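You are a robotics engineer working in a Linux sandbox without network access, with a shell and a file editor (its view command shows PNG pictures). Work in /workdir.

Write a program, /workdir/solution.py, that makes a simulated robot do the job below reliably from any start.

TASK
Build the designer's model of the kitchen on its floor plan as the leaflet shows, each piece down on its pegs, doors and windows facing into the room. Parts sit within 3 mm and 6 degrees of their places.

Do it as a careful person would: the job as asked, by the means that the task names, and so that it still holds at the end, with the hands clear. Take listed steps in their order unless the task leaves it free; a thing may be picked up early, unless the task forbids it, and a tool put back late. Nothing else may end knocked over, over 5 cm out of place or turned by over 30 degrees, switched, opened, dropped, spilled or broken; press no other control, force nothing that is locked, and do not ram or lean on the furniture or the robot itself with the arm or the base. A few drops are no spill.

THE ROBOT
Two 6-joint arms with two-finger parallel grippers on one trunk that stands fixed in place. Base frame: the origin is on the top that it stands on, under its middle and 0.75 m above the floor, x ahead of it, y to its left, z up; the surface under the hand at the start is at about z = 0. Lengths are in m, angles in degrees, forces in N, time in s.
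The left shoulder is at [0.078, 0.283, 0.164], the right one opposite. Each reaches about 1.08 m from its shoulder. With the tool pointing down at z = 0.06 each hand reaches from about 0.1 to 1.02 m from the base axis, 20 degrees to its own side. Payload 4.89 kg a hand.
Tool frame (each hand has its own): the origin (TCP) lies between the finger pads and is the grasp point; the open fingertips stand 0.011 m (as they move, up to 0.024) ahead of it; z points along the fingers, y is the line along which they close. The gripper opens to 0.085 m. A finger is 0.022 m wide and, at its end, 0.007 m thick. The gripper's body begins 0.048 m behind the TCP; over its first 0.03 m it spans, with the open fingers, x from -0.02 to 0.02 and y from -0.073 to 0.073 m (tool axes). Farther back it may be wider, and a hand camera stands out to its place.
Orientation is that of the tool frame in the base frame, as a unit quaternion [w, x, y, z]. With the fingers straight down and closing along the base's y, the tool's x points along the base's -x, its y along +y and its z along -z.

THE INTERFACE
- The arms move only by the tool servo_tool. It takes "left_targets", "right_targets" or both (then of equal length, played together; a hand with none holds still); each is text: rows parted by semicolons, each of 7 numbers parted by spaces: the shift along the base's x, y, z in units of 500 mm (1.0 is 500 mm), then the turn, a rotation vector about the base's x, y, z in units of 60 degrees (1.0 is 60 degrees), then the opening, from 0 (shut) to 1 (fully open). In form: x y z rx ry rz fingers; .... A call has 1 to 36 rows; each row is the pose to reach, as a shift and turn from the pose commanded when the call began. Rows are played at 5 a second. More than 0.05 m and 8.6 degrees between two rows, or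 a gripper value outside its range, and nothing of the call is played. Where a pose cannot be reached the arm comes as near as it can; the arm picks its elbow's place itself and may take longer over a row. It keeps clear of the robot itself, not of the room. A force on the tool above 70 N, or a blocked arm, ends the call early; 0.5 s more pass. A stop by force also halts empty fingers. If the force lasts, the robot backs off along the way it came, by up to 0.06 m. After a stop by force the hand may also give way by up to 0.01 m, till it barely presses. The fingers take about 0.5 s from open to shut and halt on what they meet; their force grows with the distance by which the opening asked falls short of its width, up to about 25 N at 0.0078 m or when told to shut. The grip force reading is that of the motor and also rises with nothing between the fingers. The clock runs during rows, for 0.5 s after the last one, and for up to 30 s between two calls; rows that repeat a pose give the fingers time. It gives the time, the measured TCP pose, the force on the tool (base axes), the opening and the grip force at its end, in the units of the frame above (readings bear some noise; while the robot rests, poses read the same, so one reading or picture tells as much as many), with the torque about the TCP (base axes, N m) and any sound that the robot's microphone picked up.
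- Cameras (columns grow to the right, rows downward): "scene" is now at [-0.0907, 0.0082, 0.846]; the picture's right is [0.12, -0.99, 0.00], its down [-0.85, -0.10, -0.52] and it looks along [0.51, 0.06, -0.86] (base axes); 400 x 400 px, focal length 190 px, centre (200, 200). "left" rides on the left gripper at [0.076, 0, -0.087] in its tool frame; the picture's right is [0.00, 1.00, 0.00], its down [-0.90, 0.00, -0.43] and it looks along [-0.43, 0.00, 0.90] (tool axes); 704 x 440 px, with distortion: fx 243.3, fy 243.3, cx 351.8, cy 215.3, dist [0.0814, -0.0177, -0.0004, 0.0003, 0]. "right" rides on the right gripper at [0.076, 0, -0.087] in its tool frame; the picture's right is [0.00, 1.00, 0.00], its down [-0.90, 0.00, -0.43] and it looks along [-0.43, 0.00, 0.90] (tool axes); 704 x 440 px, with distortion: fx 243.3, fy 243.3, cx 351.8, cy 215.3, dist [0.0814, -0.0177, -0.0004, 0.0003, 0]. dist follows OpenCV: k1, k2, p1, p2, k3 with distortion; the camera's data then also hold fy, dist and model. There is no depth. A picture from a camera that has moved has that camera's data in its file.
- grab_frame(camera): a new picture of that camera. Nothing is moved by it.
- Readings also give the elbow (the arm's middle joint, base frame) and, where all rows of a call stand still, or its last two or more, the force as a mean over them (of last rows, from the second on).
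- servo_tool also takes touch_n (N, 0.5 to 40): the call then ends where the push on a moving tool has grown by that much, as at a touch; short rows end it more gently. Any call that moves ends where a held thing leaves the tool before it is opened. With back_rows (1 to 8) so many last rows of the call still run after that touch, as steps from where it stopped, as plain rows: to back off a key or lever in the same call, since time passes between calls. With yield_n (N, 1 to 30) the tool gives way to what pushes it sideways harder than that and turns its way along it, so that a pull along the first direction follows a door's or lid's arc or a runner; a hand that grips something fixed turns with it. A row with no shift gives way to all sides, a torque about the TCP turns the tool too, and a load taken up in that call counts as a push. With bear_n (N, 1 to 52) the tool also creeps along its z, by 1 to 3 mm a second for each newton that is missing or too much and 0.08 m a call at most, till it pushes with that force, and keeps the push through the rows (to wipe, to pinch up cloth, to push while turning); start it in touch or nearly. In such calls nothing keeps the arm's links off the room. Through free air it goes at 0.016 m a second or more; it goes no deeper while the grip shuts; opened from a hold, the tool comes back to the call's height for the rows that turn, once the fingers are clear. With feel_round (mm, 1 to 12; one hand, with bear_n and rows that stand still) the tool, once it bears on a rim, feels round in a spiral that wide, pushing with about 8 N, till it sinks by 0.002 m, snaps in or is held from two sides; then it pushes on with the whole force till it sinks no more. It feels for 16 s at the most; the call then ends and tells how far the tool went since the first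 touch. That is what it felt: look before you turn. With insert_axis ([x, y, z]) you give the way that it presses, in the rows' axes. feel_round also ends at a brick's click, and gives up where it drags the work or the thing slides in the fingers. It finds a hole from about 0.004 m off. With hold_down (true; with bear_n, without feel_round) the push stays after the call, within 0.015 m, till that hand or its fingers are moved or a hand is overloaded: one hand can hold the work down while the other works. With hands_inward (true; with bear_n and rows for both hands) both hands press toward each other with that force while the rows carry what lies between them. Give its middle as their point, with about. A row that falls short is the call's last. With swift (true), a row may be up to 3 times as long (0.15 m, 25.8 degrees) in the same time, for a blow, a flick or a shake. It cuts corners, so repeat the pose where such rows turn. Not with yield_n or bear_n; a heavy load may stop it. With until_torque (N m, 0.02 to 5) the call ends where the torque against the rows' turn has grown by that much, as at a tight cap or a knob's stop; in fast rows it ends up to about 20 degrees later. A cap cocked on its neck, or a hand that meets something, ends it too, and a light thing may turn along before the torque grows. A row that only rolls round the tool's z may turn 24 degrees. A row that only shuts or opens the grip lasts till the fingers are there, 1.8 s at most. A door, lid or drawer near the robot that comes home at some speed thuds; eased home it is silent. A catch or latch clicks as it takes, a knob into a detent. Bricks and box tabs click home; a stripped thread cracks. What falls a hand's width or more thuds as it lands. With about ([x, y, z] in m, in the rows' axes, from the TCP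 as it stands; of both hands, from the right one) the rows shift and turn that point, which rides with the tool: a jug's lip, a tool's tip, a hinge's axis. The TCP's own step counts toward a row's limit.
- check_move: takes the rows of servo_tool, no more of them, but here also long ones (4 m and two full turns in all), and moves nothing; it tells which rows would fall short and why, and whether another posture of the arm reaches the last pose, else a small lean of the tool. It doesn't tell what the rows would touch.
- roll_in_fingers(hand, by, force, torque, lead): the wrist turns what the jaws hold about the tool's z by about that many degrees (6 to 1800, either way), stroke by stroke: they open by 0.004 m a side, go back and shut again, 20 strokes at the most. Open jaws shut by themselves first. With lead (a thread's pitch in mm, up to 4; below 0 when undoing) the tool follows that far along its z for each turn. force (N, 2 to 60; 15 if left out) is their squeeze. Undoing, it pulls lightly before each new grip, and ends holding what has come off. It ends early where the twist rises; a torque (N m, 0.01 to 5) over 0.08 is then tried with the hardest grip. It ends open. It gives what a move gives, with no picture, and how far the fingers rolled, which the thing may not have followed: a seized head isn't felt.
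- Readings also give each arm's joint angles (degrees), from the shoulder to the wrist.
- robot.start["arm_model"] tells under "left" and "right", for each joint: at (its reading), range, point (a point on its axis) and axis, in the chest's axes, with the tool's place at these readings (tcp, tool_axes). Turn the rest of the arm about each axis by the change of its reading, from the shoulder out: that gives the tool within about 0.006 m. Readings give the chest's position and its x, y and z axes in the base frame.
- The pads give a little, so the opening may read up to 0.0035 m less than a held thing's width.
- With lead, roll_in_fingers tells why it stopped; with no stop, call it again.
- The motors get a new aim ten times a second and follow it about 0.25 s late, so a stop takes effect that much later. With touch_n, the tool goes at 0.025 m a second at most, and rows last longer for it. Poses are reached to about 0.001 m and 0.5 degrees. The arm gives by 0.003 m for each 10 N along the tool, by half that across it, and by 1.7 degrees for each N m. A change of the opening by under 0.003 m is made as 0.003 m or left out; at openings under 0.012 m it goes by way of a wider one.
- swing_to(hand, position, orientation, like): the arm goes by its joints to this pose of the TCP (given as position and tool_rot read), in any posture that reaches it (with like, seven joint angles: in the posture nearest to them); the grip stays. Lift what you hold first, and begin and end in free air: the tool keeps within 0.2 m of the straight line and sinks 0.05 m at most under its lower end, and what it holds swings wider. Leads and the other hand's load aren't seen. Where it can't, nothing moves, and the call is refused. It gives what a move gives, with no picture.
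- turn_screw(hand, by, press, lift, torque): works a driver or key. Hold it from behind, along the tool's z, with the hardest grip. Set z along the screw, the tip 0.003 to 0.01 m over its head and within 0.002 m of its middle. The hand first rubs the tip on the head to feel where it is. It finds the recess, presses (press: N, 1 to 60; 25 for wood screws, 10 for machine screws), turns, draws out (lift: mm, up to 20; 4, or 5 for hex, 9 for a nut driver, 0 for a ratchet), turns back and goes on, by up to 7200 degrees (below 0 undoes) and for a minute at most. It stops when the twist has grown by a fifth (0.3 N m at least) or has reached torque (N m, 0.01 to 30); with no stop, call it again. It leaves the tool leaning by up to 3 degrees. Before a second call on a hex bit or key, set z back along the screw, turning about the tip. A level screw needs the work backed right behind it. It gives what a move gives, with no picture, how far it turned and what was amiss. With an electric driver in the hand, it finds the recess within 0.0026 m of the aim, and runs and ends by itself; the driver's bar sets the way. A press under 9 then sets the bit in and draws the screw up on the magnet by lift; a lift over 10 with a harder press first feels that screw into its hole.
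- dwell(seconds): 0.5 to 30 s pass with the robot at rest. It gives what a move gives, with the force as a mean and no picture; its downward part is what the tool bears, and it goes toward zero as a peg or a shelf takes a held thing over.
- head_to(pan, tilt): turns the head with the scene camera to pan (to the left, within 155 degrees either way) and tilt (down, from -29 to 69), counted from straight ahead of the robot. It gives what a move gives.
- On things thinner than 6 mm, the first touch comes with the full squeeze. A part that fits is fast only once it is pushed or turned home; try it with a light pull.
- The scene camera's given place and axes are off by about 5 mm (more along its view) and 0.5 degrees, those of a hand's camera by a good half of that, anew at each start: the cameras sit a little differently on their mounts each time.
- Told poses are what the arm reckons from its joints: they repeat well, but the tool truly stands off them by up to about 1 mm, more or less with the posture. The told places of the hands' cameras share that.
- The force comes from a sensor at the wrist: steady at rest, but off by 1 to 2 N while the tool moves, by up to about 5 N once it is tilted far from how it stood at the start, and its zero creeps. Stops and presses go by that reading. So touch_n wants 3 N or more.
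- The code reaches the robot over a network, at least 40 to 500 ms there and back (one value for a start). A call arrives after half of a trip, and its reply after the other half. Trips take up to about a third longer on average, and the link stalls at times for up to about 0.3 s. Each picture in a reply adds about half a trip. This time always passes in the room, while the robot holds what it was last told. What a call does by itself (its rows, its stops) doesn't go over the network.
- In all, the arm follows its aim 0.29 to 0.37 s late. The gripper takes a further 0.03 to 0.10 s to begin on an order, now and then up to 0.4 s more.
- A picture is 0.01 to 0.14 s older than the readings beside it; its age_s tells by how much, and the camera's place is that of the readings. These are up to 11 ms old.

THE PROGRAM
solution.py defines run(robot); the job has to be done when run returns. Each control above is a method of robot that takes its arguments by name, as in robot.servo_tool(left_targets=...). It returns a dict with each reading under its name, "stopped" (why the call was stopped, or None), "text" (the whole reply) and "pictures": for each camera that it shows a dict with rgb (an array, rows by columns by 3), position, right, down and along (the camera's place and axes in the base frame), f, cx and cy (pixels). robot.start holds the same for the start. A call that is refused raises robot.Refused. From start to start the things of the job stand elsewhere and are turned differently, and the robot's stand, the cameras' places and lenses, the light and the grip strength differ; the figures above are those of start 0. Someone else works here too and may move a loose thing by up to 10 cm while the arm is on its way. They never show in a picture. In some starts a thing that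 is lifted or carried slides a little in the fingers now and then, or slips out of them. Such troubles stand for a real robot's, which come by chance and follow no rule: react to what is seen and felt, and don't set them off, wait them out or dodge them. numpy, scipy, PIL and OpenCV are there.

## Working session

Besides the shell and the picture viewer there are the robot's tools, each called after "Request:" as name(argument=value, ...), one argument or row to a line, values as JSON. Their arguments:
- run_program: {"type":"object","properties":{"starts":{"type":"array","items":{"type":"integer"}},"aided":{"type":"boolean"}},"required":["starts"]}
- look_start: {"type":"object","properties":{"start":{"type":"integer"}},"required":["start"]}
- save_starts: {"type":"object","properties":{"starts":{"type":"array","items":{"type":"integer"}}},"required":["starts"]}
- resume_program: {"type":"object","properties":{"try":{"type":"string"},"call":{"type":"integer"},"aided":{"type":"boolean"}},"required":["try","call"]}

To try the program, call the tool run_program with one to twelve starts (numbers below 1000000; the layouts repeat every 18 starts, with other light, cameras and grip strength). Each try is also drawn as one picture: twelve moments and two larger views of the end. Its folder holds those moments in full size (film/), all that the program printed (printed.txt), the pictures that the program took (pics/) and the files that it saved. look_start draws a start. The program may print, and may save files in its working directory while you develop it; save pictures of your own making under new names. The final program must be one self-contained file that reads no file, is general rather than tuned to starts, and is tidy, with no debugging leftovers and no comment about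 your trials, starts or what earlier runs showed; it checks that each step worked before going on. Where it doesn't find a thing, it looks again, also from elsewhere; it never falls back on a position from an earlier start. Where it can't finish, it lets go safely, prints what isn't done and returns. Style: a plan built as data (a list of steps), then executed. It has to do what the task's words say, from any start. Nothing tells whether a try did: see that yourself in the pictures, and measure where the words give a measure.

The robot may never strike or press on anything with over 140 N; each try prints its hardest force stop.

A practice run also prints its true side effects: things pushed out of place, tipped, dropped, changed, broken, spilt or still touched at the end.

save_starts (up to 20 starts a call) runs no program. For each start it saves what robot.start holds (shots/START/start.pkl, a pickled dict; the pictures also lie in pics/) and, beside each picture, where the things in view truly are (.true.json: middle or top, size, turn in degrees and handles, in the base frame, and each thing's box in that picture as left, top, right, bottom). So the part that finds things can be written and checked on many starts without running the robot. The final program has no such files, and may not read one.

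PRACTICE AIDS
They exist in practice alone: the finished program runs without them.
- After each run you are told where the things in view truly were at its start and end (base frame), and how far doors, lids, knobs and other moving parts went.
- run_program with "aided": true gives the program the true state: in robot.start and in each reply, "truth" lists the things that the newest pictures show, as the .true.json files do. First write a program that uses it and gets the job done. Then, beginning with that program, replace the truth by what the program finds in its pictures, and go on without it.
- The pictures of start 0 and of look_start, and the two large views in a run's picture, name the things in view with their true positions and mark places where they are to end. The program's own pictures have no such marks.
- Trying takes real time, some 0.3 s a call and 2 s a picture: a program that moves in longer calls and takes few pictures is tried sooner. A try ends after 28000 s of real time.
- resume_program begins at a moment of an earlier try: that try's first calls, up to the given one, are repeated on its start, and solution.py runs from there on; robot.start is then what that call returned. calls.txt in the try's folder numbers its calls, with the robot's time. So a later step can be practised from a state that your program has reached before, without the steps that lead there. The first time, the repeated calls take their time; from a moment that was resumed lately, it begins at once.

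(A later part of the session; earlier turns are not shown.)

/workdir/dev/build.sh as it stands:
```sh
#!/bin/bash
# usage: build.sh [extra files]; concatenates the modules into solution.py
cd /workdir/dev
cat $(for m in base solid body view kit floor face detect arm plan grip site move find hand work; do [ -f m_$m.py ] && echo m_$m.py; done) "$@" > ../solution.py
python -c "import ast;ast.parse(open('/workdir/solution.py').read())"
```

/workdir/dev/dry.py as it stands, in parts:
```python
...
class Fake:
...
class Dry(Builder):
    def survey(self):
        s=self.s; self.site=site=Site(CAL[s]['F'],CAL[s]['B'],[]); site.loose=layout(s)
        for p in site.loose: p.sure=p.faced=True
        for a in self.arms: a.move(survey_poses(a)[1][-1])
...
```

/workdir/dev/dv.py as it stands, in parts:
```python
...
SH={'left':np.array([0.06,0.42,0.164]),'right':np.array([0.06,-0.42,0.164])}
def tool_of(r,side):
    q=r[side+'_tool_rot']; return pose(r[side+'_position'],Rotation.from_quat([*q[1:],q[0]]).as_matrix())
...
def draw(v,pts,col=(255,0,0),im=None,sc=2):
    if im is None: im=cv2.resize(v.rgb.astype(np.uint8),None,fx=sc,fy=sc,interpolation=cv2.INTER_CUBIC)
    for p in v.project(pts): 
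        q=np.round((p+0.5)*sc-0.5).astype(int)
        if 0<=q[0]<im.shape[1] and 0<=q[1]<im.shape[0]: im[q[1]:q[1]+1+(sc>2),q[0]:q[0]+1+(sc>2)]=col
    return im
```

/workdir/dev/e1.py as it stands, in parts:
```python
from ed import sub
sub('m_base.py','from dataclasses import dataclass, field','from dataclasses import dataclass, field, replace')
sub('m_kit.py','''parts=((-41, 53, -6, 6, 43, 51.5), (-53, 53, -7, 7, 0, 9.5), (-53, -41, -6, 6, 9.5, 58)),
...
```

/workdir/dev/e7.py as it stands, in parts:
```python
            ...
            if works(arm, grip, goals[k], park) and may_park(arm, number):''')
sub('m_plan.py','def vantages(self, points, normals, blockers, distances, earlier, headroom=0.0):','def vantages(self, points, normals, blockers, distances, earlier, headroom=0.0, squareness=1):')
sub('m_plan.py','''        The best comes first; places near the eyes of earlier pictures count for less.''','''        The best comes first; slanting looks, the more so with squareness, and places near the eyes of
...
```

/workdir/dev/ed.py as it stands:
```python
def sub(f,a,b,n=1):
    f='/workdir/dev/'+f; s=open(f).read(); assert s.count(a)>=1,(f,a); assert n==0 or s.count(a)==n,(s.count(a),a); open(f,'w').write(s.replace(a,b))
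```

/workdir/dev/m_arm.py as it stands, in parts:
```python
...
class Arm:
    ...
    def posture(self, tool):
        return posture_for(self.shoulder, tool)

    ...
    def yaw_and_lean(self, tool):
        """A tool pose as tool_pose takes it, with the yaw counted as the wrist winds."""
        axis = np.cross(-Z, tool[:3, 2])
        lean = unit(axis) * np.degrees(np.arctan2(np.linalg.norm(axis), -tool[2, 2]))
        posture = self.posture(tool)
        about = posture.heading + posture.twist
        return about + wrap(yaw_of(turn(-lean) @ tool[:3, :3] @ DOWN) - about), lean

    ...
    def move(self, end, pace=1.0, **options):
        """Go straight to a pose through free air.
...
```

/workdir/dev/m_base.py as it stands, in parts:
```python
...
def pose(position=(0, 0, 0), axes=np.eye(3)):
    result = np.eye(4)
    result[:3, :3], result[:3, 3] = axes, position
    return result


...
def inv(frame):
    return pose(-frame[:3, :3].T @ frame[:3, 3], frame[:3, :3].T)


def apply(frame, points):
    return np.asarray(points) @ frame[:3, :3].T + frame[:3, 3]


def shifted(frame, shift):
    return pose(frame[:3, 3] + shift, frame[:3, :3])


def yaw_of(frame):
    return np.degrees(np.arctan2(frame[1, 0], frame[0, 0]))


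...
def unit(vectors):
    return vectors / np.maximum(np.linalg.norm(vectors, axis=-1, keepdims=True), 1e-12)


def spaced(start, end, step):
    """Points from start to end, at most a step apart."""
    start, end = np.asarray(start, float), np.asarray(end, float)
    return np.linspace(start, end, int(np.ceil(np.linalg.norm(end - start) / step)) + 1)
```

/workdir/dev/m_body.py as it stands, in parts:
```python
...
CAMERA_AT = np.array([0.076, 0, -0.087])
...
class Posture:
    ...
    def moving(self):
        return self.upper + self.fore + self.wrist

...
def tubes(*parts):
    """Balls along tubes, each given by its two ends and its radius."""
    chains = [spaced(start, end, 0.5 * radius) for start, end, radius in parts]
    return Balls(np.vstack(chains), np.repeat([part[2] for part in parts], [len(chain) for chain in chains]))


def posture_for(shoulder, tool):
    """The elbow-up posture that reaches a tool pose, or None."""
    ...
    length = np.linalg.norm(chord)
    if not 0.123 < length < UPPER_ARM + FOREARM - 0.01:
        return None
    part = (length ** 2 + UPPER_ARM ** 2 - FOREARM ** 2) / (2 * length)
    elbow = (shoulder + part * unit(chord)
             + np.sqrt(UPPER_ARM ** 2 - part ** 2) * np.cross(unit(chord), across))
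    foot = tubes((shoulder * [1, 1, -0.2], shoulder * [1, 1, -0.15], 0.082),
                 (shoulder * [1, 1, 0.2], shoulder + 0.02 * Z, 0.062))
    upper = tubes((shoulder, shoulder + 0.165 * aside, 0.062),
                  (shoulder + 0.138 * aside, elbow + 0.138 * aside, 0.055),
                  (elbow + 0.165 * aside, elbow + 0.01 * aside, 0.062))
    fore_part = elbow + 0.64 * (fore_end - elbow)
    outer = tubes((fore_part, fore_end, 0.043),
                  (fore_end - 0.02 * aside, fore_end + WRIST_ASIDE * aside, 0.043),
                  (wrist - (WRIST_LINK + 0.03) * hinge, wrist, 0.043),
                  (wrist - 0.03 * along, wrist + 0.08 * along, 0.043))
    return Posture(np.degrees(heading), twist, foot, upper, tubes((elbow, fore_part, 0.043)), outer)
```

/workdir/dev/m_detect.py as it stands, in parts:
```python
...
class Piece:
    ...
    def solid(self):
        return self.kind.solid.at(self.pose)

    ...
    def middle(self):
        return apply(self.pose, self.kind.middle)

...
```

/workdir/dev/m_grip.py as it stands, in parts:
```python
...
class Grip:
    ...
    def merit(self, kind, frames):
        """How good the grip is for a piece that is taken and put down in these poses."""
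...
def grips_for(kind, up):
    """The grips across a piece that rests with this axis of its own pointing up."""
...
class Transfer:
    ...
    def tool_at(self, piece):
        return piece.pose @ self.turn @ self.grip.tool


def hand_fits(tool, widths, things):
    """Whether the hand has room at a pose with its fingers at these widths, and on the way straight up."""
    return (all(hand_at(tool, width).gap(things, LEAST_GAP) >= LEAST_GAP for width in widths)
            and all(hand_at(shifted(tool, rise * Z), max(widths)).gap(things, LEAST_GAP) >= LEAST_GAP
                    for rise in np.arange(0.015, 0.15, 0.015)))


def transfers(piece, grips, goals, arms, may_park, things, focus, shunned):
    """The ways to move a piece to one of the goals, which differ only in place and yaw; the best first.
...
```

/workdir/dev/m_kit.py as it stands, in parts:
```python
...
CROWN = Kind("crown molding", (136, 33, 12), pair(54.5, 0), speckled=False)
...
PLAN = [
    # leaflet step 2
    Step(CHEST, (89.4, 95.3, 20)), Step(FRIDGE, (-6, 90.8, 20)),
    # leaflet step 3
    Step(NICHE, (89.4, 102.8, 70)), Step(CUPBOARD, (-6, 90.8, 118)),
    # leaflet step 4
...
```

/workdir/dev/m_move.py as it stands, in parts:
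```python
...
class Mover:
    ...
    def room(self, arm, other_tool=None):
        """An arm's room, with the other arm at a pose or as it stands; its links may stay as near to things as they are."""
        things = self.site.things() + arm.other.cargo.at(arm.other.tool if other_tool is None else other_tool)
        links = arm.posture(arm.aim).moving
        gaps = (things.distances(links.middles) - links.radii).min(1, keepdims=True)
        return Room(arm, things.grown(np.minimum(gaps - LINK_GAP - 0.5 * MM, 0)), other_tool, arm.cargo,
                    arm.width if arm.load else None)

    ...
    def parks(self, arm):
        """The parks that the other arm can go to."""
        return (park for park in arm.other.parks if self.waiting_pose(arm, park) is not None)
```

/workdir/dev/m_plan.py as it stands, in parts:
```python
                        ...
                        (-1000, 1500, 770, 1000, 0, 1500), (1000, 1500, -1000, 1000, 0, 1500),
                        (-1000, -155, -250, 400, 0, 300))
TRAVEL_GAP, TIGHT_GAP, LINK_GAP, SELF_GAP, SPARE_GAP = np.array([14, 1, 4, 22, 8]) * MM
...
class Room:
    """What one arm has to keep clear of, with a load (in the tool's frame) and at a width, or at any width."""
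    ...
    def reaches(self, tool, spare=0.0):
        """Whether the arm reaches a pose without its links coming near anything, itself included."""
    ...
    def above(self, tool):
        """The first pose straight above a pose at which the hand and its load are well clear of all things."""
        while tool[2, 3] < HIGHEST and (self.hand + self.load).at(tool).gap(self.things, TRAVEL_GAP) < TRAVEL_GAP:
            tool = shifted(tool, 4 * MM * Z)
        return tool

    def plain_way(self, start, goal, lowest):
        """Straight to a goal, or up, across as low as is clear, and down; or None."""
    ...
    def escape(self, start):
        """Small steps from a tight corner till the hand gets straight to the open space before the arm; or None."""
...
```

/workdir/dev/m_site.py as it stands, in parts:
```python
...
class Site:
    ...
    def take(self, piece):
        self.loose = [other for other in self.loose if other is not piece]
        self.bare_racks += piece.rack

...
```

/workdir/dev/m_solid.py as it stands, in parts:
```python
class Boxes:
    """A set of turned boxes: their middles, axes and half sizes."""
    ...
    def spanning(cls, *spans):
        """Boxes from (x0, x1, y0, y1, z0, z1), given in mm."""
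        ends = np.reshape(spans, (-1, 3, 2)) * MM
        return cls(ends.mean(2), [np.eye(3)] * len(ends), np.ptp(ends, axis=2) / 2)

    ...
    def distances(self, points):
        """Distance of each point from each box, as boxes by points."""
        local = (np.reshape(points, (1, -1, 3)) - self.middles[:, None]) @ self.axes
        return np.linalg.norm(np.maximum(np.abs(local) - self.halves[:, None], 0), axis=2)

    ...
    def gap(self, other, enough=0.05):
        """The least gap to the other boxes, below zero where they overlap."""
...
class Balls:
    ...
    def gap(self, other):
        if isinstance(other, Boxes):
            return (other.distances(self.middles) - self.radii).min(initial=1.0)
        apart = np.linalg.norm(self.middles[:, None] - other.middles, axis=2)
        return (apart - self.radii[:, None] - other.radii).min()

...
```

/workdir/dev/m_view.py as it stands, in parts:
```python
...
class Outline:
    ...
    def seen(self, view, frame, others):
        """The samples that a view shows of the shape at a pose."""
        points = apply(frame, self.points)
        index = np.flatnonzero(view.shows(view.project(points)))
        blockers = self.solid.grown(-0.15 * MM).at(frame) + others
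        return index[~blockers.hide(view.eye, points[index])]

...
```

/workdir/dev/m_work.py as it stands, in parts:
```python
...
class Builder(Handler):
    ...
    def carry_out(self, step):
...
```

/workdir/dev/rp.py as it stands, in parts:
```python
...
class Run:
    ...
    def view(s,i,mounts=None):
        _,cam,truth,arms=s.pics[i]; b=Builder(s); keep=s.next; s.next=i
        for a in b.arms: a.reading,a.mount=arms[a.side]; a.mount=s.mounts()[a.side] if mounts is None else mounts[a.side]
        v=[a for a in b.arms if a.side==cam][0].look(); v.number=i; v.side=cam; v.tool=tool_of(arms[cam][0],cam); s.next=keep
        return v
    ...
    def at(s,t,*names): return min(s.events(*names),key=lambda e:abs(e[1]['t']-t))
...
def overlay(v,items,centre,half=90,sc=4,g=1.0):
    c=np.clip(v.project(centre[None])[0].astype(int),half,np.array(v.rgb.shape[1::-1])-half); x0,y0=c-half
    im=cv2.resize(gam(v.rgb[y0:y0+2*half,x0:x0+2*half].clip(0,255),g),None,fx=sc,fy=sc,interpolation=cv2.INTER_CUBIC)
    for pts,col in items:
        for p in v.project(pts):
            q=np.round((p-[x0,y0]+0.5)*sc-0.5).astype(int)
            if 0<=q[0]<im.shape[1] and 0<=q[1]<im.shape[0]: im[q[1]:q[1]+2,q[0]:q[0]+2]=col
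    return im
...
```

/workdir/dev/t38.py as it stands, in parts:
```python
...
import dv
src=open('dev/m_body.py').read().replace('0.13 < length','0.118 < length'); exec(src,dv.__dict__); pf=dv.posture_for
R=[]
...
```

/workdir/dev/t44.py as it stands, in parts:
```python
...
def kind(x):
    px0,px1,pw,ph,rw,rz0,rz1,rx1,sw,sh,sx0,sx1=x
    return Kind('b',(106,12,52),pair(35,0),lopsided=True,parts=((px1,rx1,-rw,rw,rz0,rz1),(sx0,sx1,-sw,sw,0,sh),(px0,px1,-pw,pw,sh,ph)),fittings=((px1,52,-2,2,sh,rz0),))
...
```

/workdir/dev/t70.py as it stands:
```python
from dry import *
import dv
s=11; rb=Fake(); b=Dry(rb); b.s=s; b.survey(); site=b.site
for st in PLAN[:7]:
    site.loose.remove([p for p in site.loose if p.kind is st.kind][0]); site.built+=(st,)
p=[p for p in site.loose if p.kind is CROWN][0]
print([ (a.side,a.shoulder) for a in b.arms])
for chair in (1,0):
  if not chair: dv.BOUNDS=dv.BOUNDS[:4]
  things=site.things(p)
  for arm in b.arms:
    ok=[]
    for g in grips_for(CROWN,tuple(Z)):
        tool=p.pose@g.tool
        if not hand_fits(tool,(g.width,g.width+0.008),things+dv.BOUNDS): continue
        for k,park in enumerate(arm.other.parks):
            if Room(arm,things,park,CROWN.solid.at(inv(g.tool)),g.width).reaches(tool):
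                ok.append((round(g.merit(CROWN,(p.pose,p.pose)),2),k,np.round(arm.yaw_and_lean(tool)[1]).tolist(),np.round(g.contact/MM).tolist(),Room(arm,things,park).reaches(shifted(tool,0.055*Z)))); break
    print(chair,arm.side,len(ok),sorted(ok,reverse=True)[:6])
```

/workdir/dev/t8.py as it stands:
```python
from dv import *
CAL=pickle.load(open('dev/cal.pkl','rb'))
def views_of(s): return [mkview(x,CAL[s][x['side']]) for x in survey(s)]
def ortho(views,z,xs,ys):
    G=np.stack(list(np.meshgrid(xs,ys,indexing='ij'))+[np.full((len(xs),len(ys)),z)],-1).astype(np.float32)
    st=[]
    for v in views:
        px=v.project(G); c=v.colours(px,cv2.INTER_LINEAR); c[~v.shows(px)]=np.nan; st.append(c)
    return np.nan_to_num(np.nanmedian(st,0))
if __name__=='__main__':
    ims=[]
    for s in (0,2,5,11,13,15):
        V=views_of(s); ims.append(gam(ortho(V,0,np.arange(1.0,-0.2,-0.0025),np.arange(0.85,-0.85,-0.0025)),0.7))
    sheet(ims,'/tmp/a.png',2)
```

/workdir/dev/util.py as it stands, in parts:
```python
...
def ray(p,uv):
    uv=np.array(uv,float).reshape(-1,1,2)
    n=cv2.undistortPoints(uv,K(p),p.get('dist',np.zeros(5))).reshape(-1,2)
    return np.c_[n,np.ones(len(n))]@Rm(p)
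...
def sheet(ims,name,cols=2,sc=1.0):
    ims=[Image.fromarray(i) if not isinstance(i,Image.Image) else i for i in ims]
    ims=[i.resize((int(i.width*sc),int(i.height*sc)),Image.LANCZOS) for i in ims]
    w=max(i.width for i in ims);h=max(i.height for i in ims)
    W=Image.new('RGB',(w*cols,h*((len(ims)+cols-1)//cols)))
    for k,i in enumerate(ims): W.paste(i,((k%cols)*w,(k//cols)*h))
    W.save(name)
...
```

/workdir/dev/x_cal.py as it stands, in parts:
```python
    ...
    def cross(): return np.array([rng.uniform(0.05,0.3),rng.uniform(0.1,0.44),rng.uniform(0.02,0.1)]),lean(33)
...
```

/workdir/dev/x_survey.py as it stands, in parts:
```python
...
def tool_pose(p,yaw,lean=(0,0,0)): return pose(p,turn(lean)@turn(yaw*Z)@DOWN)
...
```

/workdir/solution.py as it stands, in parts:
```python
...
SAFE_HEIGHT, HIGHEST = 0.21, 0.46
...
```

```bash
cd /workdir; cat >> dev/t70.py <<'E'
arm=b.arms[0]; seen=set()
for g in sorted(grips_for(CROWN,tuple(Z)),key=lambda g:-g.merit(CROWN,(p.pose,p.pose))):
    tool=p.pose@g.tool
    if not hand_fits(tool,(g.width,g.width+0.008),things+dv.BOUNDS): continue
    if Room(arm,things,arm.other.parks[0],CROWN.solid.at(inv(g.tool)),g.width).reaches(tool):
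        key=(tuple(np.round(arm.yaw_and_lean(tool)[1])),round(g.contact[0]/0.015))
        if key in seen: continue
        seen.add(key); L=arm.posture(tool).moving
        out=[]
        for y0,z1 in (-0.25,0.3),(-0.22,0.3),(-0.22,0.22),(-0.18,0.22):
            out.append(next((x for x in np.arange(-120,-400,-10) if L.gap(Boxes.spanning((-1000,x,y0*1000,400,0,z1*1000)))>0.004),None))
        print(round(g.merit(CROWN,(p.pose,p.pose)),2),key,round(arm.posture(tool).heading),out)
E
python dev/t70.py | tail -n +6 | cut -c1-150; cat > dev/t71.py <<'E'
from rp import *
R=Run('017_start0'); ims=[]
c=np.array([-0.2,-0.05,0.12]); L=[]
for i,e in enumerate(R.pics):
    t=tool_of(e[3][e[1]][0],e[1]); eye=apply(t,CAMERA_AT); al=t[:3,:3]@[-0.43,0,0.9]
    L.append((unit(c-eye)@al,np.linalg.norm(c-eye),i))
L.sort(reverse=True); print(L[:8])
for _,_,i in L[:6]:
    v=R.view(i); im=None
    for z,col in((0.0,(255,255,0)),(0.15,(0,255,0)),(0.25,(255,0,0))):
        im=draw(v,np.vstack([spaced((-0.155,-0.25,z),(-0.155,0.4,z),0.005),spaced((-0.155,-0.25,z),(-0.35,-0.25,z),0.005)]),col,im,1)
    ims.append(im)
sheet(ims,'/workdir/o.png',2)
E
python dev/t71.py
```

```text
0.47 ((np.float64(-8.0), np.float64(-20.0), np.float64(0.0)), 0) 107 [np.int64(-190), np.int64(-170), np.int64(-120), np.int64(-120)]
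0.35 ((np.float64(-8.0), np.float64(-20.0), np.float64(0.0)), -1) 109 [np.int64(-200), np.int64(-180), np.int64(-150), np.int64(-120)]
0.17 ((np.float64(-12.0), np.float64(-31.0), np.float64(0.0)), 0) 115 [np.int64(-240), np.int64(-230), np.int64(-210), np.int64(-120)]
0.11 ((np.float64(-8.0), np.float64(-20.0), np.float64(0.0)), -2) 112 [np.int64(-210), np.int64(-200), np.int64(-170), np.int64(-120)]
0.06 ((np.float64(-12.0), np.float64(-31.0), np.float64(0.0)), 1) 114 [np.int64(-230), np.int64(-220), np.int64(-200), np.int64(-120)]
0.01 ((np.float64(-12.0), np.float64(-31.0), np.float64(0.0)), -1) 117 [np.int64(-250), np.int64(-240), np.int64(-230), np.int64(-120)]
-0.09 ((np.float64(-4.0), np.float64(-11.0), np.float64(0.0)), -3) 108 [np.int64(-190), np.int64(-170), np.int64(-140), np.int64(-120)]
-0.12 ((np.float64(-8.0), np.float64(-20.0), np.float64(0.0)), -3) 114 [np.int64(-230), np.int64(-220), np.int64(-190), np.int64(-120)]
-0.18 ((np.float64(-17.0), np.float64(-42.0), np.float64(0.0)), 0) 120 [np.int64(-280), np.int64(-280), np.int64(-280), np.int64(-240)]
-0.18 ((np.float64(-12.0), np.float64(-31.0), np.float64(0.0)), 2) 111 [np.int64(-210), np.int64(-200), np.int64(-180), np.int64(-120)]
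-0.23 ((np.float64(-12.0), np.float64(-31.0), np.float64(0.0)), -2) 119 [np.int64(-260), np.int64(-260), np.int64(-240), np.int64(-120)]
-0.24 ((np.float64(-4.0), np.float64(-11.0), np.float64(0.0)), -4) 110 [np.int64(-200), np.int64(-180), np.int64(-160), np.int64(-120)]
-0.27 ((np.float64(-17.0), np.float64(-42.0), np.float64(0.0)), -1) 121 [np.int64(-290), np.int64(-290), np.int64(-290), np.int64(-260)]
-0.35 ((np.float64(-17.0), np.float64(-42.0), np.float64(0.0)), 1) 119 [np.int64(-270), np.int64(-270), np.int64(-270), np.int64(-120)]
-0.35 ((np.float64(-8.0), np.float64(-20.0), np.float64(0.0)), -4) 117 [np.int64(-240), np.int64(-240), np.int64(-210), np.int64(-120)]
-0.42 ((np.float64(-12.0), np.float64(-31.0), np.float64(0.0)), 3) 108 [np.int64(-200), np.int64(-180), np.int64(-160), np.int64(-120)]
-0.44 ((np.float64(-21.0), np.float64(-53.0), np.float64(0.0)), 0) 124 [np.int64(-310), np.int64(-310), np.int64(-310), np.int64(-300)]
-0.47 ((np.float64(-12.0), np.float64(-31.0), np.float64(0.0)), -3) 121 [np.int64(-270), np.int64(-270), np.int64(-260), np.int64(-120)]
-0.52 ((np.float64(-17.0), np.float64(-42.0), np.float64(0.0)), -2) 123 [np.int64(-300), np.int64(-300), np.int64(-300), np.int64(-280)]
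-0.57 ((np.float64(-21.0), np.float64(-53.0), np.float64(0.0)), -1) 125 [np.int64(-320), np.int64(-320), np.int64(-320), np.int64(-310)]
-0.6 ((np.float64(-17.0), np.float64(-42.0), np.float64(0.0)), 2) 117 [np.int64(-250), np.int64(-250), np.int64(-250), np.int64(-120)]
-0.6 ((np.float64(-21.0), np.float64(-53.0), np.float64(0.0)), 1) 123 [np.int64(-300), np.int64(-300), np.int64(-300), np.int64(-290)]
-0.71 ((np.float64(-12.0), np.float64(-31.0), np.float64(0.0)), -4) 122 [np.int64(-290), np.int64(-290), np.int64(-270), np.int64(-120)]
-0.77 ((np.float64(-17.0), np.float64(-42.0), np.float64(0.0)), -3) 125 [np.int64(-310), np.int64(-310), np.int64(-310), np.int64(-300)]
-0.81 ((np.float64(-21.0), np.float64(-53.0), np.float64(0.0)), -2) 126 [np.int64(-340), np.int64(-340), np.int64(-340), np.int64(-330)]
-0.84 ((np.float64(-21.0), np.float64(-53.0), np.float64(0.0)), 2) 121 [np.int64(-290), np.int64(-290), np.int64(-290), np.int64(-270)]
-0.85 ((np.float64(-17.0), np.float64(-42.0), np.float64(0.0)), 3) 115 [np.int64(-240), np.int64(-240), np.int64(-240), np.int64(-120)]
-1.03 ((np.float64(-17.0), np.float64(-42.0), np.float64(0.0)), -4) 126 [np.int64(-330), np.int64(-330), np.int64(-330), np.int64(-320)]
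-1.05 ((np.float64(-21.0), np.float64(-53.0), np.float64(0.0)), -3) 127 [np.int64(-350), np.int64(-350), np.int64(-350), np.int64(-350)]
-1.09 ((np.float64(-21.0), np.float64(-53.0), np.float64(0.0)), 3) 120 [np.int64(-280), np.int64(-280), np.int64(-280), np.int64(-240)]
-1.3 ((np.float64(-21.0), np.float64(-53.0), np.float64(0.0)), -4) 129 [np.int64(-360), np.int64(-360), np.int64(-360), np.int64(-360)]
[(np.float64(0.9373401947190685), np.float64(0.31356195429206385), 262), (np.float64(0.9052103233976337), np.float64(0.903066313898421), 275), (np.float64(0.8411509386714894), np.float64(0.8246896752945669), 167), (np.float64(0.8154591260689549), np.float64(0.224397129193217), 228), (np.float64(0.815050269082542), np.float64(0.22420745201495199), 236), (np.float64(0.8145039886984102), np.float64(0.2248895409114139), 251), (np.float64(0.8142495118875468), np.float64(0.22503006965147976), 253), (np.float64(0.8142278568545942), np.float64(0.2238973979445519), 199)]
```

View /workdir/o.png

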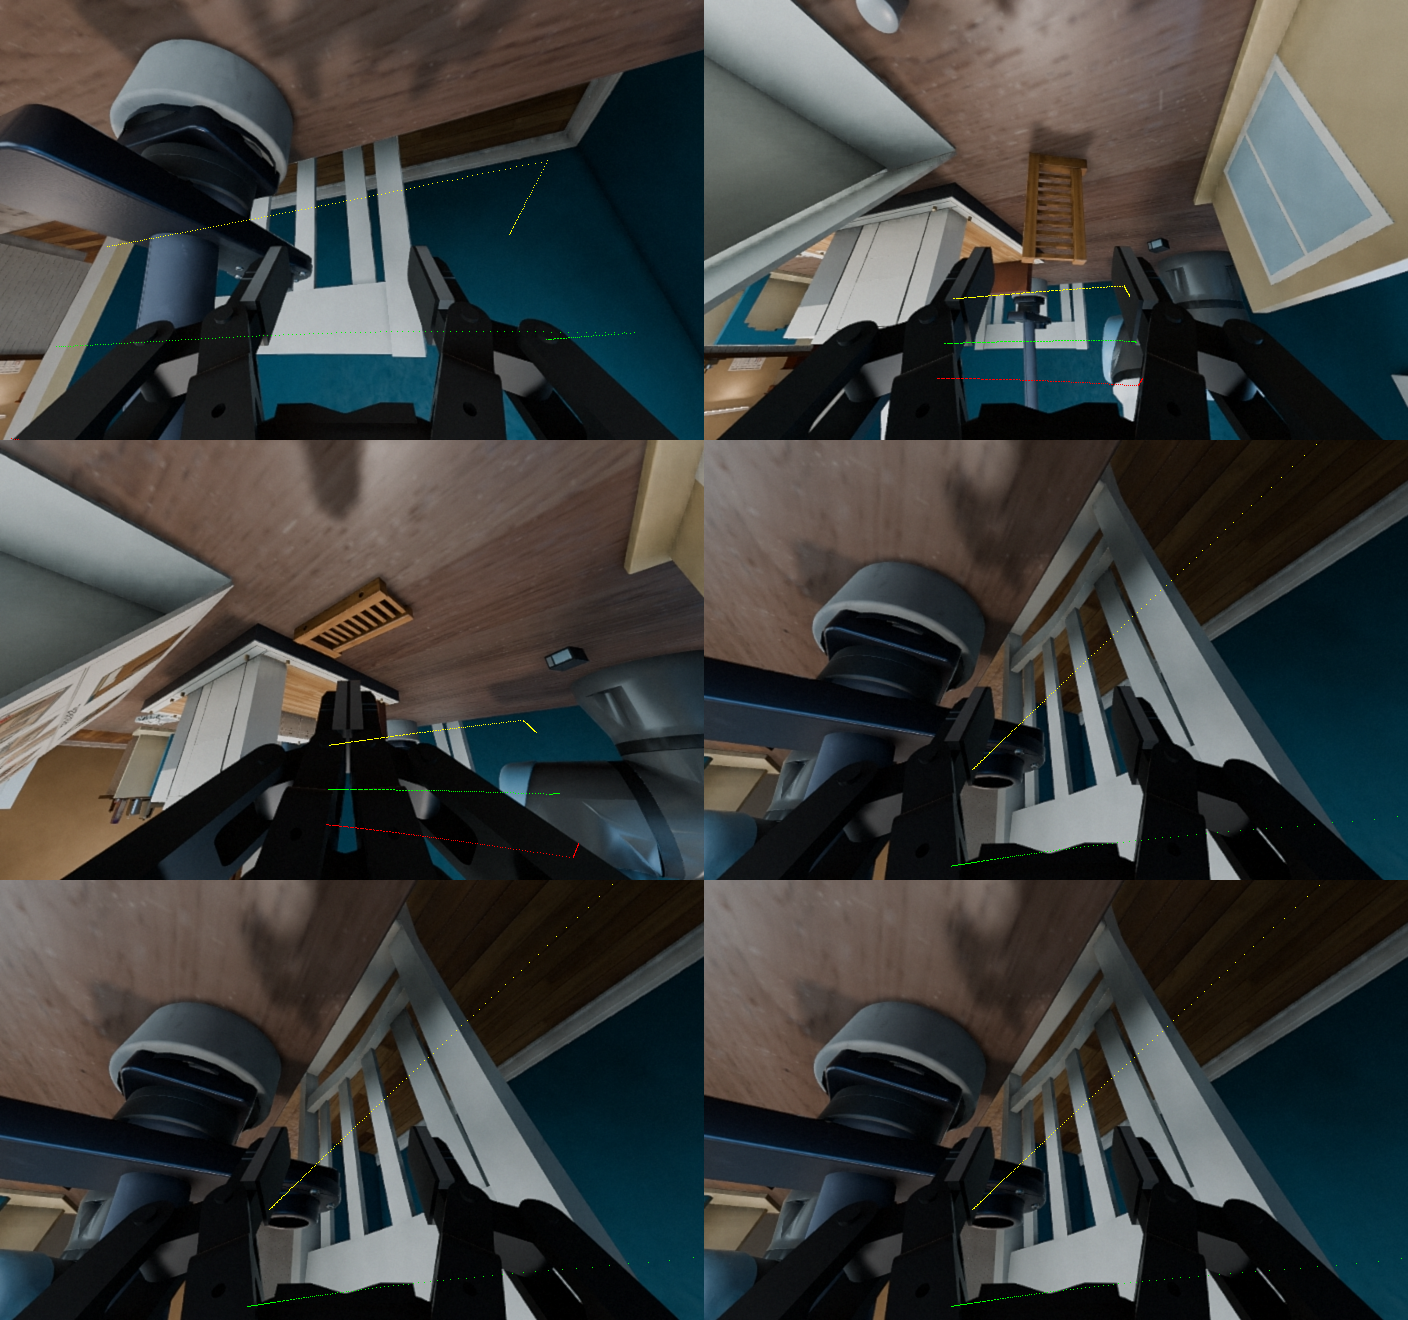

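```bash
cd /workdir/dev; python - <<'E'
from ed import sub
sub('m_plan.py','(-1000, -155, -250, 400, 0, 300)','(-1000, -160, -210, 360, 0, 210)')
E
cd ..; (timeout 560 python dev/dry.py 0 1 2 > /tmp/a.txt 2>&1 &  timeout 560 python dev/dry.py 11 5 12 > /tmp/b.txt 2>&1; wait); cat /tmp/a.txt /tmp/b.txt
```

```text
layout 0
   crown molding left w33 o49 contact [2. 0. 8.] spread 6.7 lean 12 12 merit 0.60 park [3] shun 0
     slow island base 25
   island top right w55 o71 contact [ 0. -5.  6.] spread 6.7 lean 0 0 merit 0.59 park [3] shun 0
     slow hutch wall 22
  cpu 103 robot 1267
layout 1
   china cupboard right w22 o28 contact [ 3.  0. 37.] spread 8.9 lean 12 12 merit 0.81 park [0] shun 0
   crown molding right w33 o49 contact [-22.   0.   9.] spread 5.0 lean 33 33 merit -0.15 park [0] shun 0
     slow island base 12
   island top right w55 o71 contact [0. 0. 6.] spread 6.7 lean 0 0 merit 0.67 park [1] shun 0
   watch pedal bin False broadside 0.00 dist 1.00
     slow hutch wall 23
   watch window wall True broadside 0.53 dist 0.19
  cpu 86 robot 1268
layout 2
   pantry left w33 o49 contact [-7.  0. 65.] spread 8.1 lean 45 45 merit 0.12 park [0] shun 0
   set down pantry [0.3  0.28 0.  ]
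     slow island base 15
   island top right w55 o71 contact [ 0. -4.  7.] spread 5.5 lean 22 22 merit 0.34 park [3] shun 0
   watch pedal bin False broadside 0.00 dist 1.00
     slow hutch wall 25
  cpu 91 robot 1285
layout 11
   watch drawer chest True broadside 0.64 dist 0.30
   set down pantry [ 0.32 -0.42  0.  ]
     slow pantry 44
   watch island base True broadside 0.79 dist 0.31
   pedal bin right w16 o32 contact [-1.  0. 18.] spread 5.4 lean 33 33 merit 0.22 park [0] shun 0
     slow pedal bin 20
   microwave left w20 o36 contact [ 0. -4.  9.] spread 7.0 lean 0 0 merit 0.65 park [1] shun 0
     slow microwave 24
     slow hutch wall 30
```

```bash
cd /workdir; cat > dev/t72.py <<'E'
from dry import *
import dv,faulthandler,cProfile,pstats,signal
s=int(sys.argv[1]); k=int(sys.argv[2]); rb=Fake(); b=Dry(rb); b.s=s; b.survey(); site=b.site
for st in PLAN[:k]:
    site.take([p for p in site.loose if p.kind is st.kind][0]); site.built+=(st,)
def stop(*a): raise KeyboardInterrupt
signal.signal(signal.SIGALRM,stop); signal.alarm(200)
pr=cProfile.Profile(); pr.enable()
try:
    for st in PLAN[k:]:
        t1=time.time(); b.carry_out(st); print(st.kind.name,round(time.time()-t1),flush=True)
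except KeyboardInterrupt: traceback.print_exc()
pr.disable(); pstats.Stats(pr).sort_stats('cumtime').print_stats(18)
E
python dev/t72.py 11 17 2>&1 | cut -c1-140 | head -70
```

```text
hutch wall 42
Traceback (most recent call last):
  File "/workdir/dev/t72.py", line 11, in <module>
    t1=time.time(); b.carry_out(st); print(st.kind.name,round(time.time()-t1),flush=True)
                    ~~~~~~~~~~~^^^^
  File "sol", line 2242, in carry_out
  File "sol", line 2191, in fetch
  File "sol", line 2136, in restage
  File "sol", line 1977, in plan
  File "sol", line 1473, in transfers
  File "sol", line 1459, in works
  File "sol", line 1224, in reaches
  File "sol", line 1114, in posture
  File "sol", line 257, in posture_for
  File "/workdir/dev/t72.py", line 6, in stop
    def stop(*a): raise KeyboardInterrupt
                  ^^^^^^^^^^^^^^^^^^^^^^^
KeyboardInterrupt
         210125512 function calls (209403424 primitive calls) in 199.811 seconds

   Ordered by: cumulative time
   List reduced from 463 to 18 due to restriction <18>

   ncalls  tottime  percall  cumtime  percall filename:lineno(function)
        2    0.000    0.000  200.001  100.000 sol:2234(carry_out)
        2    0.000    0.000  197.225   98.612 sol:2174(fetch)
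        3    0.027    0.009  190.538   63.513 sol:1969(plan)
       64    0.022    0.000  127.021    1.985 sol:1291(way)
       23    0.001    0.000  125.113    5.440 sol:1749(gets_to)
    20138    0.444    0.000  122.981    0.006 sol:1241(passable)
       48    0.801    0.017  117.787    2.454 sol:1267(escape)
   199076    0.269    0.000  105.095    0.001 sol:1113(posture)
   199076   10.482    0.000  104.826    0.001 sol:235(posture_for)
73041/72981    0.106    0.000   87.046    0.001 {built-in method builtins.all}
        1    0.000    0.000   86.584   86.584 sol:2127(restage)
    56909    0.524    0.000   68.499    0.001 sol:1222(reaches)
       26    1.530    0.059   65.115    2.504 sol:1435(transfers)
    44499    0.315    0.000   61.938    0.001 sol:1235(clear)
    63734    0.123    0.000   60.766    0.001 sol:1245(<genexpr>)
   758056    3.039    0.000   56.486    0.000 sol:229(tubes)
  1895408    6.548    0.000   44.315    0.000 sol:62(spaced)
```

```bash
cd /workdir; cat > dev/t73.py <<'E'
from dry import *
import dv
s=int(sys.argv[1]); k=int(sys.argv[2]); rb=Fake(); b=Dry(rb); b.s=s; b.survey(); site=b.site
for st in PLAN[:k]:
    site.take([p for p in site.loose if p.kind is st.kind][0]); site.built+=(st,)
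st=PLAN[k]; p=[p for p in site.loose if p.kind is st.kind][0]; print(p.middle,yaw_of(p.pose))
for a in b.arms: a.move(a.parks[0])
things=site.things(p); goals=[site.floor@st.pose]
for t in itertools.islice(transfers(p,grips_for(p.kind,tuple(Z)),goals,b.arms,lambda a,n:True,things,site.floor[:3,3],[]),4):
    arm=t.arm; tool=t.tool_at(p); room=b.room(arm,t.park); hv=b.room(arm).above(tool); P=arm.posture(hv)
    print(arm.side,t.grip.contact,np.round(hv[:3,3],3),arm.yaw_and_lean(hv),'head %.0f twist %.0f'%(P.heading,P.twist),'reach',room.reaches(hv),'gap',P.moving.gap(room.things),'plain',room.plain_way(arm.aim,hv,SAFE_HEIGHT) is not None,'esc',room.escape(arm.aim) is not None,room.escape(hv) is not None)
    for dz in 0,0.02,0.04,0.06,0.08: print('   ',dz,room.reaches(shifted(hv,dz*Z)),round(arm.posture(shifted(hv,dz*Z)).moving.gap(room.things),4))
for a in b.arms: print(a.side,[(round(a.posture(q).heading),round(a.posture(q).moving.gap(site.things()),3)) for q in a.parks])
E
python dev/t73.py 11 18
```

```text
[ 0.31499728 -0.5053115   0.0705    ] -90.17279586570666
right [0.00000000e+00 1.89242561e-19 1.10000000e-01] [ 0.315 -0.505  0.176] (np.float64(-180.1727958657067), array([ 0., -0.,  0.])) head -48 twist -132 reach True gap 0.04212437224232883 plain True esc True True
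    0 True 0.0421
    0.02 True 0.0421
    0.04 True 0.0421
    0.06 True 0.0421
    0.08 True 0.0421
right [ 0.00000000e+00 -1.89242561e-19  1.10000000e-01] [ 0.315 -0.505  0.176] (np.float64(-0.17279586570666083), array([ 0., -0.,  0.])) head -48 twist 48 reach True gap 0.04212437224232883 plain True esc True True
    0 True 0.0421
    0.02 True 0.0421
    0.04 True 0.0421
    0.06 True 0.0421
    0.08 True 0.0421
right [0.00000000e+00 3.41687957e-19 1.12000000e-01] [ 0.315 -0.505  0.173] (np.float64(-180.1727958657067), array([ 0., -0.,  0.])) head -48 twist -132 reach True gap 0.04212437224232883 plain True esc True True
    0 True 0.0421
    0.02 True 0.0421
    0.04 True 0.0421
    0.06 True 0.0421
    0.08 True 0.0421
right [ 0.00000000e+00 -3.41687957e-19  1.12000000e-01] [ 0.315 -0.505  0.173] (np.float64(-0.17279586570666083), array([ 0., -0.,  0.])) head -48 twist 48 reach True gap 0.04212437224232883 plain True esc True True
    0 True 0.0421
    0.02 True 0.0421
    0.04 True 0.0421
    0.06 True 0.0421
    0.08 True 0.0421
right [(-21, np.float64(-0.003)), (-2, np.float64(0.026)), (-60, np.float64(0.068)), (12, np.float64(0.063))]
left [(21, np.float64(0.111)), (2, np.float64(0.129)), (60, np.float64(0.088)), (-12, np.float64(0.129))]
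```

```bash
cd /workdir; cat >> dev/t73.py <<'E'
print([(p.kind.name,p.middle.round(3)) for p in site.loose], site.floor[:3,3])
a=b.arms[0]; L=a.posture(a.parks[0]).moving; T=site.things(); D=T.distances(L.middles)-L.radii; i,j=np.unravel_index(D.argmin(),D.shape); print(T.middles[i],T.halves[i],L.middles[j],L.radii[j])
E
python dev/t73.py 11 18 | tail -3
```

```text
left [(21, np.float64(0.111)), (2, np.float64(0.129)), (60, np.float64(0.088)), (-12, np.float64(0.129))]
[('window wall', array([ 0.315, -0.555,  0.063])), ('patio door wall', array([ 0.315, -0.505,  0.07 ]))] [ 0.26251407 -0.07103426  0.        ]
[ 0.14840467 -0.17635475  0.12525   ] [0.047   0.006   0.00475] [ 0.11810952 -0.26550877  0.1639    ] 0.062
```

```bash
cd /workdir; cat > dev/t74.py <<'E'
from rp import *
L=[]
for name in '017_start0','017_start5','017_start11':
  R=Run(name)
  for i,e in enumerate(R.pics):
    cam=e[1]; t=tool_of(e[3][cam][0],cam); eye=apply(t,CAMERA_AT); al=t[:3,:3]@[-0.43,0,0.9]
    for side in SH:
        P=posture_for(SH[side],tool_of(e[3][side][0],side)); h=np.radians(P.heading); aside=-np.sign(SH[side][1])*np.array([-np.sin(h),np.cos(h),0])
        c=SH[side]+0.2*aside; ray=unit(c-eye); loc=ray@t[:3,:3]
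        if ray@al>0.6 and loc[0]<0.1 and abs(ray@aside)<0.25: L.append((np.linalg.norm(c-eye),name,i,side,aside))
L.sort(key=lambda x:x[0]); ims=[]; last=0
for d,name,i,side,aside in L:
    if d-last<0.004: continue
    last=d; v=Run(name).view(i); items=[]
    for far,r,col in (0.165,0.062,(255,0,0)),(0.158,0.06,(0,255,0)):
        c=SH[side]+far*aside; ray=unit(c-v.eye); u=unit(np.cross(ray,Z)); w=np.cross(ray,u); a=np.linspace(0,6.28,120)[:,None]; D=np.linalg.norm(c-v.eye)
        items.append((c+r/np.sqrt(1-(r/D)**2)*(np.cos(a)*u+np.sin(a)*w),col))
    ims.append(overlay(v,items,SH[side]+0.17*aside,110,2,0.7)); print(round(d,3),name,i)
    if len(ims)==8: break
sheet(ims,'/workdir/o.png',4)
E
python dev/t74.py
```

```text
0.246 017_start5 246
0.281 017_start5 80
0.286 017_start5 199
0.297 017_start0 41
0.309 017_start5 137
0.315 017_start11 36
0.356 017_start11 40
0.36 017_start11 129
```

View /workdir/o.png

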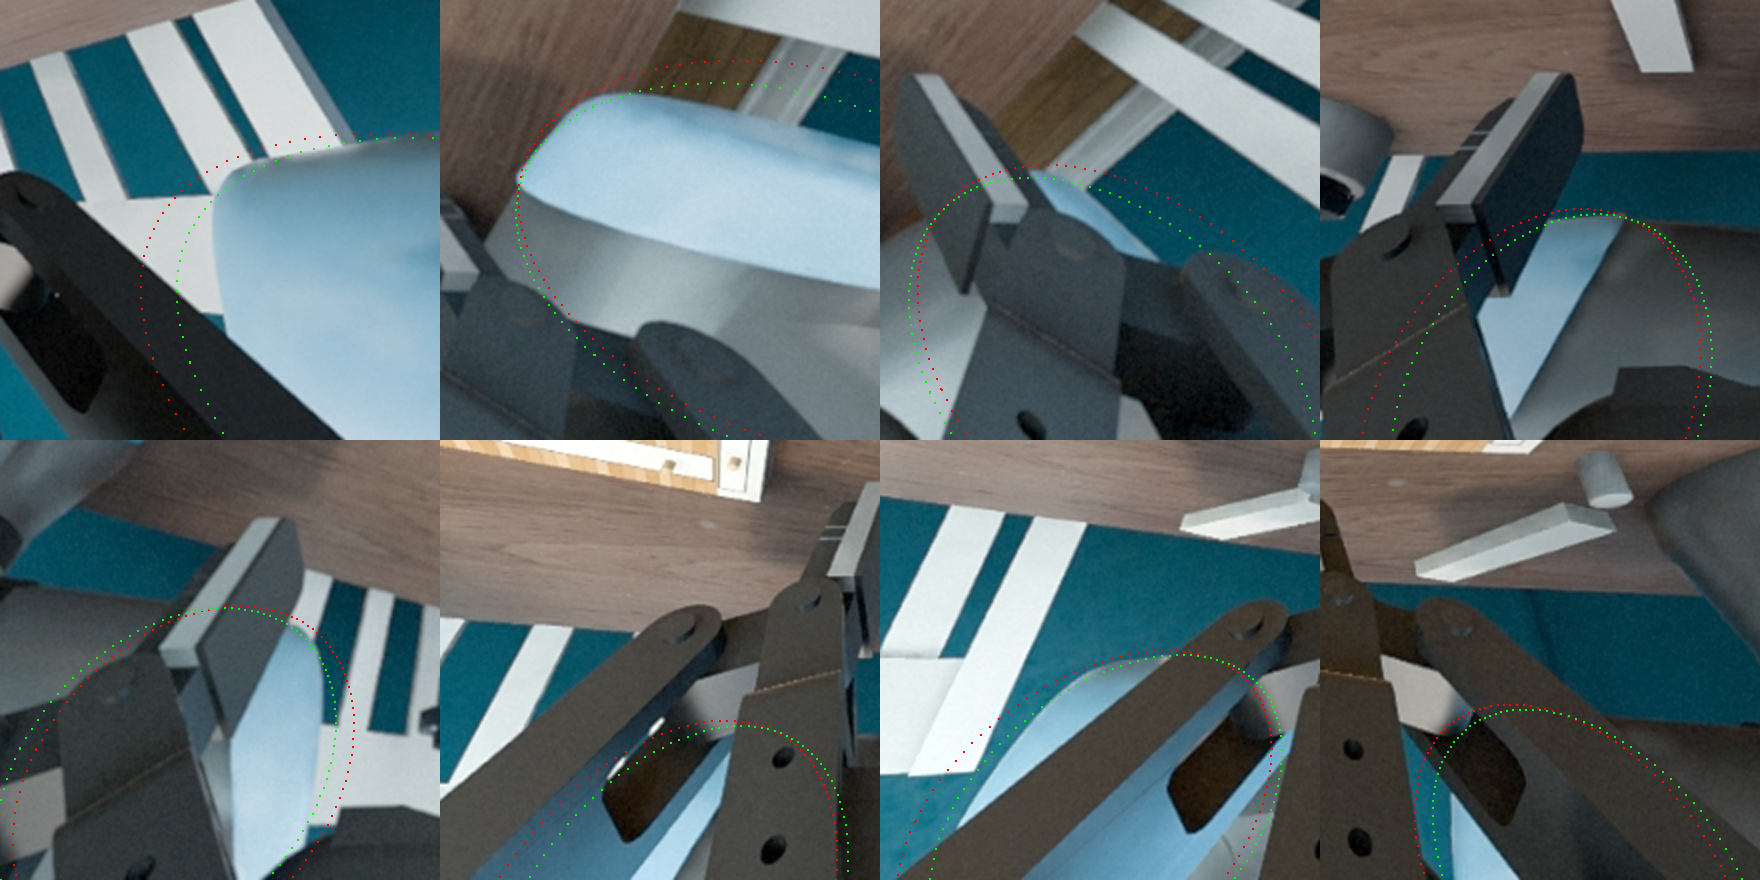

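```bash
cd /workdir/dev; python - <<'E'
from ed import sub
sub('m_body.py','tubes((shoulder, shoulder + 0.165 * aside, 0.062),','tubes((shoulder, shoulder + 0.158 * aside, 0.06),')
sub('m_base.py','''    start, end = np.asarray(start, float), np.asarray(end, float)
    return np.linspace(start, end, int(np.ceil(np.linalg.norm(end - start) / step)) + 1)''','''    way = np.subtract(end, start)
    count = max(int(np.ceil(np.sqrt(way @ way) / step)), 1)
    return start + np.arange(count + 1)[:, None] / count * way''')
E
./build.sh x_log.py; cd ..; (timeout 560 python dev/dry.py 11 5 > /tmp/a.txt 2>&1 &  timeout 560 python dev/dry.py 3 4 6 7 > /tmp/b.txt 2>&1; wait); cat /tmp/a.txt /tmp/b.txt
```

```text
layout 11
   watch drawer chest True broadside 0.77 dist 0.30
   set down pantry [ 0.32 -0.42  0.  ]
     slow pantry 31
   watch island base True broadside 0.79 dist 0.31
   pedal bin right w16 o32 contact [-1.  0. 18.] spread 5.4 lean 33 33 merit 0.22 park [0] shun 0
     slow pedal bin 12
   watch microwave True broadside 0.52 dist 0.29
     slow hutch wall 27
layout 3
   crown molding right w33 o49 contact [34.  0.  9.] spread 6.2 lean 22 22 merit -0.04 park [0] shun 0
     slow crown molding 10
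     slow island base 13
   island top left w55 o71 contact [ 0. -8.  7.] spread 3.5 lean 45 45 merit -0.36 park [0] shun 0
   set down island top [0.25 0.33 0.  ]
     slow island top 27
     slow hutch wall 23
  cpu 118 robot 1344
layout 4
   island top right w55 o71 contact [ 0. 42.  7.] spread 6.5 lean 12 12 merit -0.07 park [1] shun 0
     slow island top 9
   watch pedal bin False broadside 0.00 dist 1.00
     slow hutch wall 25
   watch window wall True broadside 0.52 dist 0.19
  cpu 82 robot 1284
layout 6
   crown molding right w33 o49 contact [-7.  0.  9.] spread 5.0 lean 33 33 merit 0.09 park [0] shun 0
     slow island base 23
     slow island top 24
   watch pedal bin False broadside 0.00 dist 1.00
     slow hutch wall 25
   watch window wall True broadside 0.54 dist 0.19
  cpu 115 robot 1226
layout 7
   beadboard niche right w18 o24 contact [-0.  0. 14.] spread 9.4 lean 0 0 merit 0.94 park [0] shun 0
   set down pantry [ 0.65 -0.4   0.  ]
     slow pantry 12
   island top right w55 o71 contact [0. 0. 6.] spread 6.7 lean 0 0 merit 0.67 park [0] shun 0
     slow hutch wall 21
  cpu 75 robot 1294
```

```bash
cd /workdir; cat >> dev/t73.py <<'E'
for h in range(-50,20,4):
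    hh=np.radians(h); tool=tool_pose((0.06+0.4*np.cos(hh)-0.134*np.sin(hh),-0.42+0.4*np.sin(hh)+0.134*np.cos(hh),0.3),0); L=a.posture(tool).moving; D=T.distances(L.middles)-L.radii; i,j=np.unravel_index(D.argmin(),D.shape); print(h,round(D.min(),4),T.middles[i].round(3),T.halves[i],L.middles[j].round(3),L.radii[j])
E
python dev/t73.py 11 18 | tail -18;  python dev/t72.py 11 18 2>&1 | cut -c1-140 | head -20
```

```text
-50 0.0447 [ 0.148 -0.176  0.125] [0.047   0.006   0.00475] [ 0.181 -0.318  0.164] 0.06
-46 0.0354 [ 0.148 -0.176  0.125] [0.047   0.006   0.00475] [ 0.174 -0.31   0.164] 0.06
-42 0.0269 [ 0.148 -0.176  0.125] [0.047   0.006   0.00475] [ 0.166 -0.302  0.164] 0.06
-38 0.0196 [ 0.148 -0.176  0.125] [0.047   0.006   0.00475] [ 0.157 -0.295  0.164] 0.06
-34 0.0137 [ 0.148 -0.176  0.125] [0.047   0.006   0.00475] [ 0.148 -0.289  0.164] 0.06
-30 0.009 [ 0.148 -0.176  0.125] [0.047   0.006   0.00475] [ 0.139 -0.283  0.164] 0.06
-26 0.0054 [ 0.148 -0.176  0.125] [0.047   0.006   0.00475] [ 0.129 -0.278  0.164] 0.06
-22 0.0043 [ 0.148 -0.176  0.125] [0.047   0.006   0.00475] [ 0.119 -0.273  0.164] 0.06
-18 0.0057 [ 0.148 -0.176  0.125] [0.047   0.006   0.00475] [ 0.109 -0.27   0.164] 0.06
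-14 0.0094 [ 0.148 -0.176  0.125] [0.047   0.006   0.00475] [ 0.098 -0.267  0.164] 0.06
-10 0.0151 [ 0.148 -0.176  0.125] [0.047   0.006   0.00475] [ 0.087 -0.264  0.164] 0.06
-6 0.0224 [ 0.148 -0.176  0.125] [0.047   0.006   0.00475] [ 0.076 -0.263  0.164] 0.06
-2 0.0309 [ 0.148 -0.176  0.125] [0.047   0.006   0.00475] [ 0.065 -0.262  0.164] 0.06
2 0.0401 [ 0.148 -0.176  0.125] [0.047   0.006   0.00475] [ 0.054 -0.262  0.164] 0.06
6 0.05 [ 0.148 -0.176  0.125] [0.047   0.006   0.00475] [ 0.043 -0.263  0.164] 0.06
10 0.0602 [ 0.148 -0.176  0.125] [0.047   0.006   0.00475] [ 0.033 -0.264  0.164] 0.06
14 0.0707 [ 0.148 -0.176  0.125] [0.047   0.006   0.00475] [ 0.022 -0.267  0.164] 0.06
18 0.0813 [ 0.148 -0.176  0.125] [0.047   0.006   0.00475] [ 0.011 -0.27   0.164] 0.06
patio door wall 5
Traceback (most recent call last):
  File "/workdir/dev/t72.py", line 11, in <module>
    t1=time.time(); b.carry_out(st); print(st.kind.name,round(time.time()-t1),flush=True)
                    ~~~~~~~~~~~^^^^
  File "sol", line 2243, in carry_out
  File "sol", line 2192, in fetch
  File "sol", line 2137, in restage
  File "sol", line 1978, in plan
  File "sol", line 1474, in transfers
  File "sol", line 1459, in works
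  File "sol", line 1221, in __init__
  File "sol", line 1120, in body
  File "sol", line 1115, in posture
  File "sol", line 258, in posture_for
  File "/workdir/dev/t72.py", line 6, in stop
    def stop(*a): raise KeyboardInterrupt
                  ^^^^^^^^^^^^^^^^^^^^^^^
```

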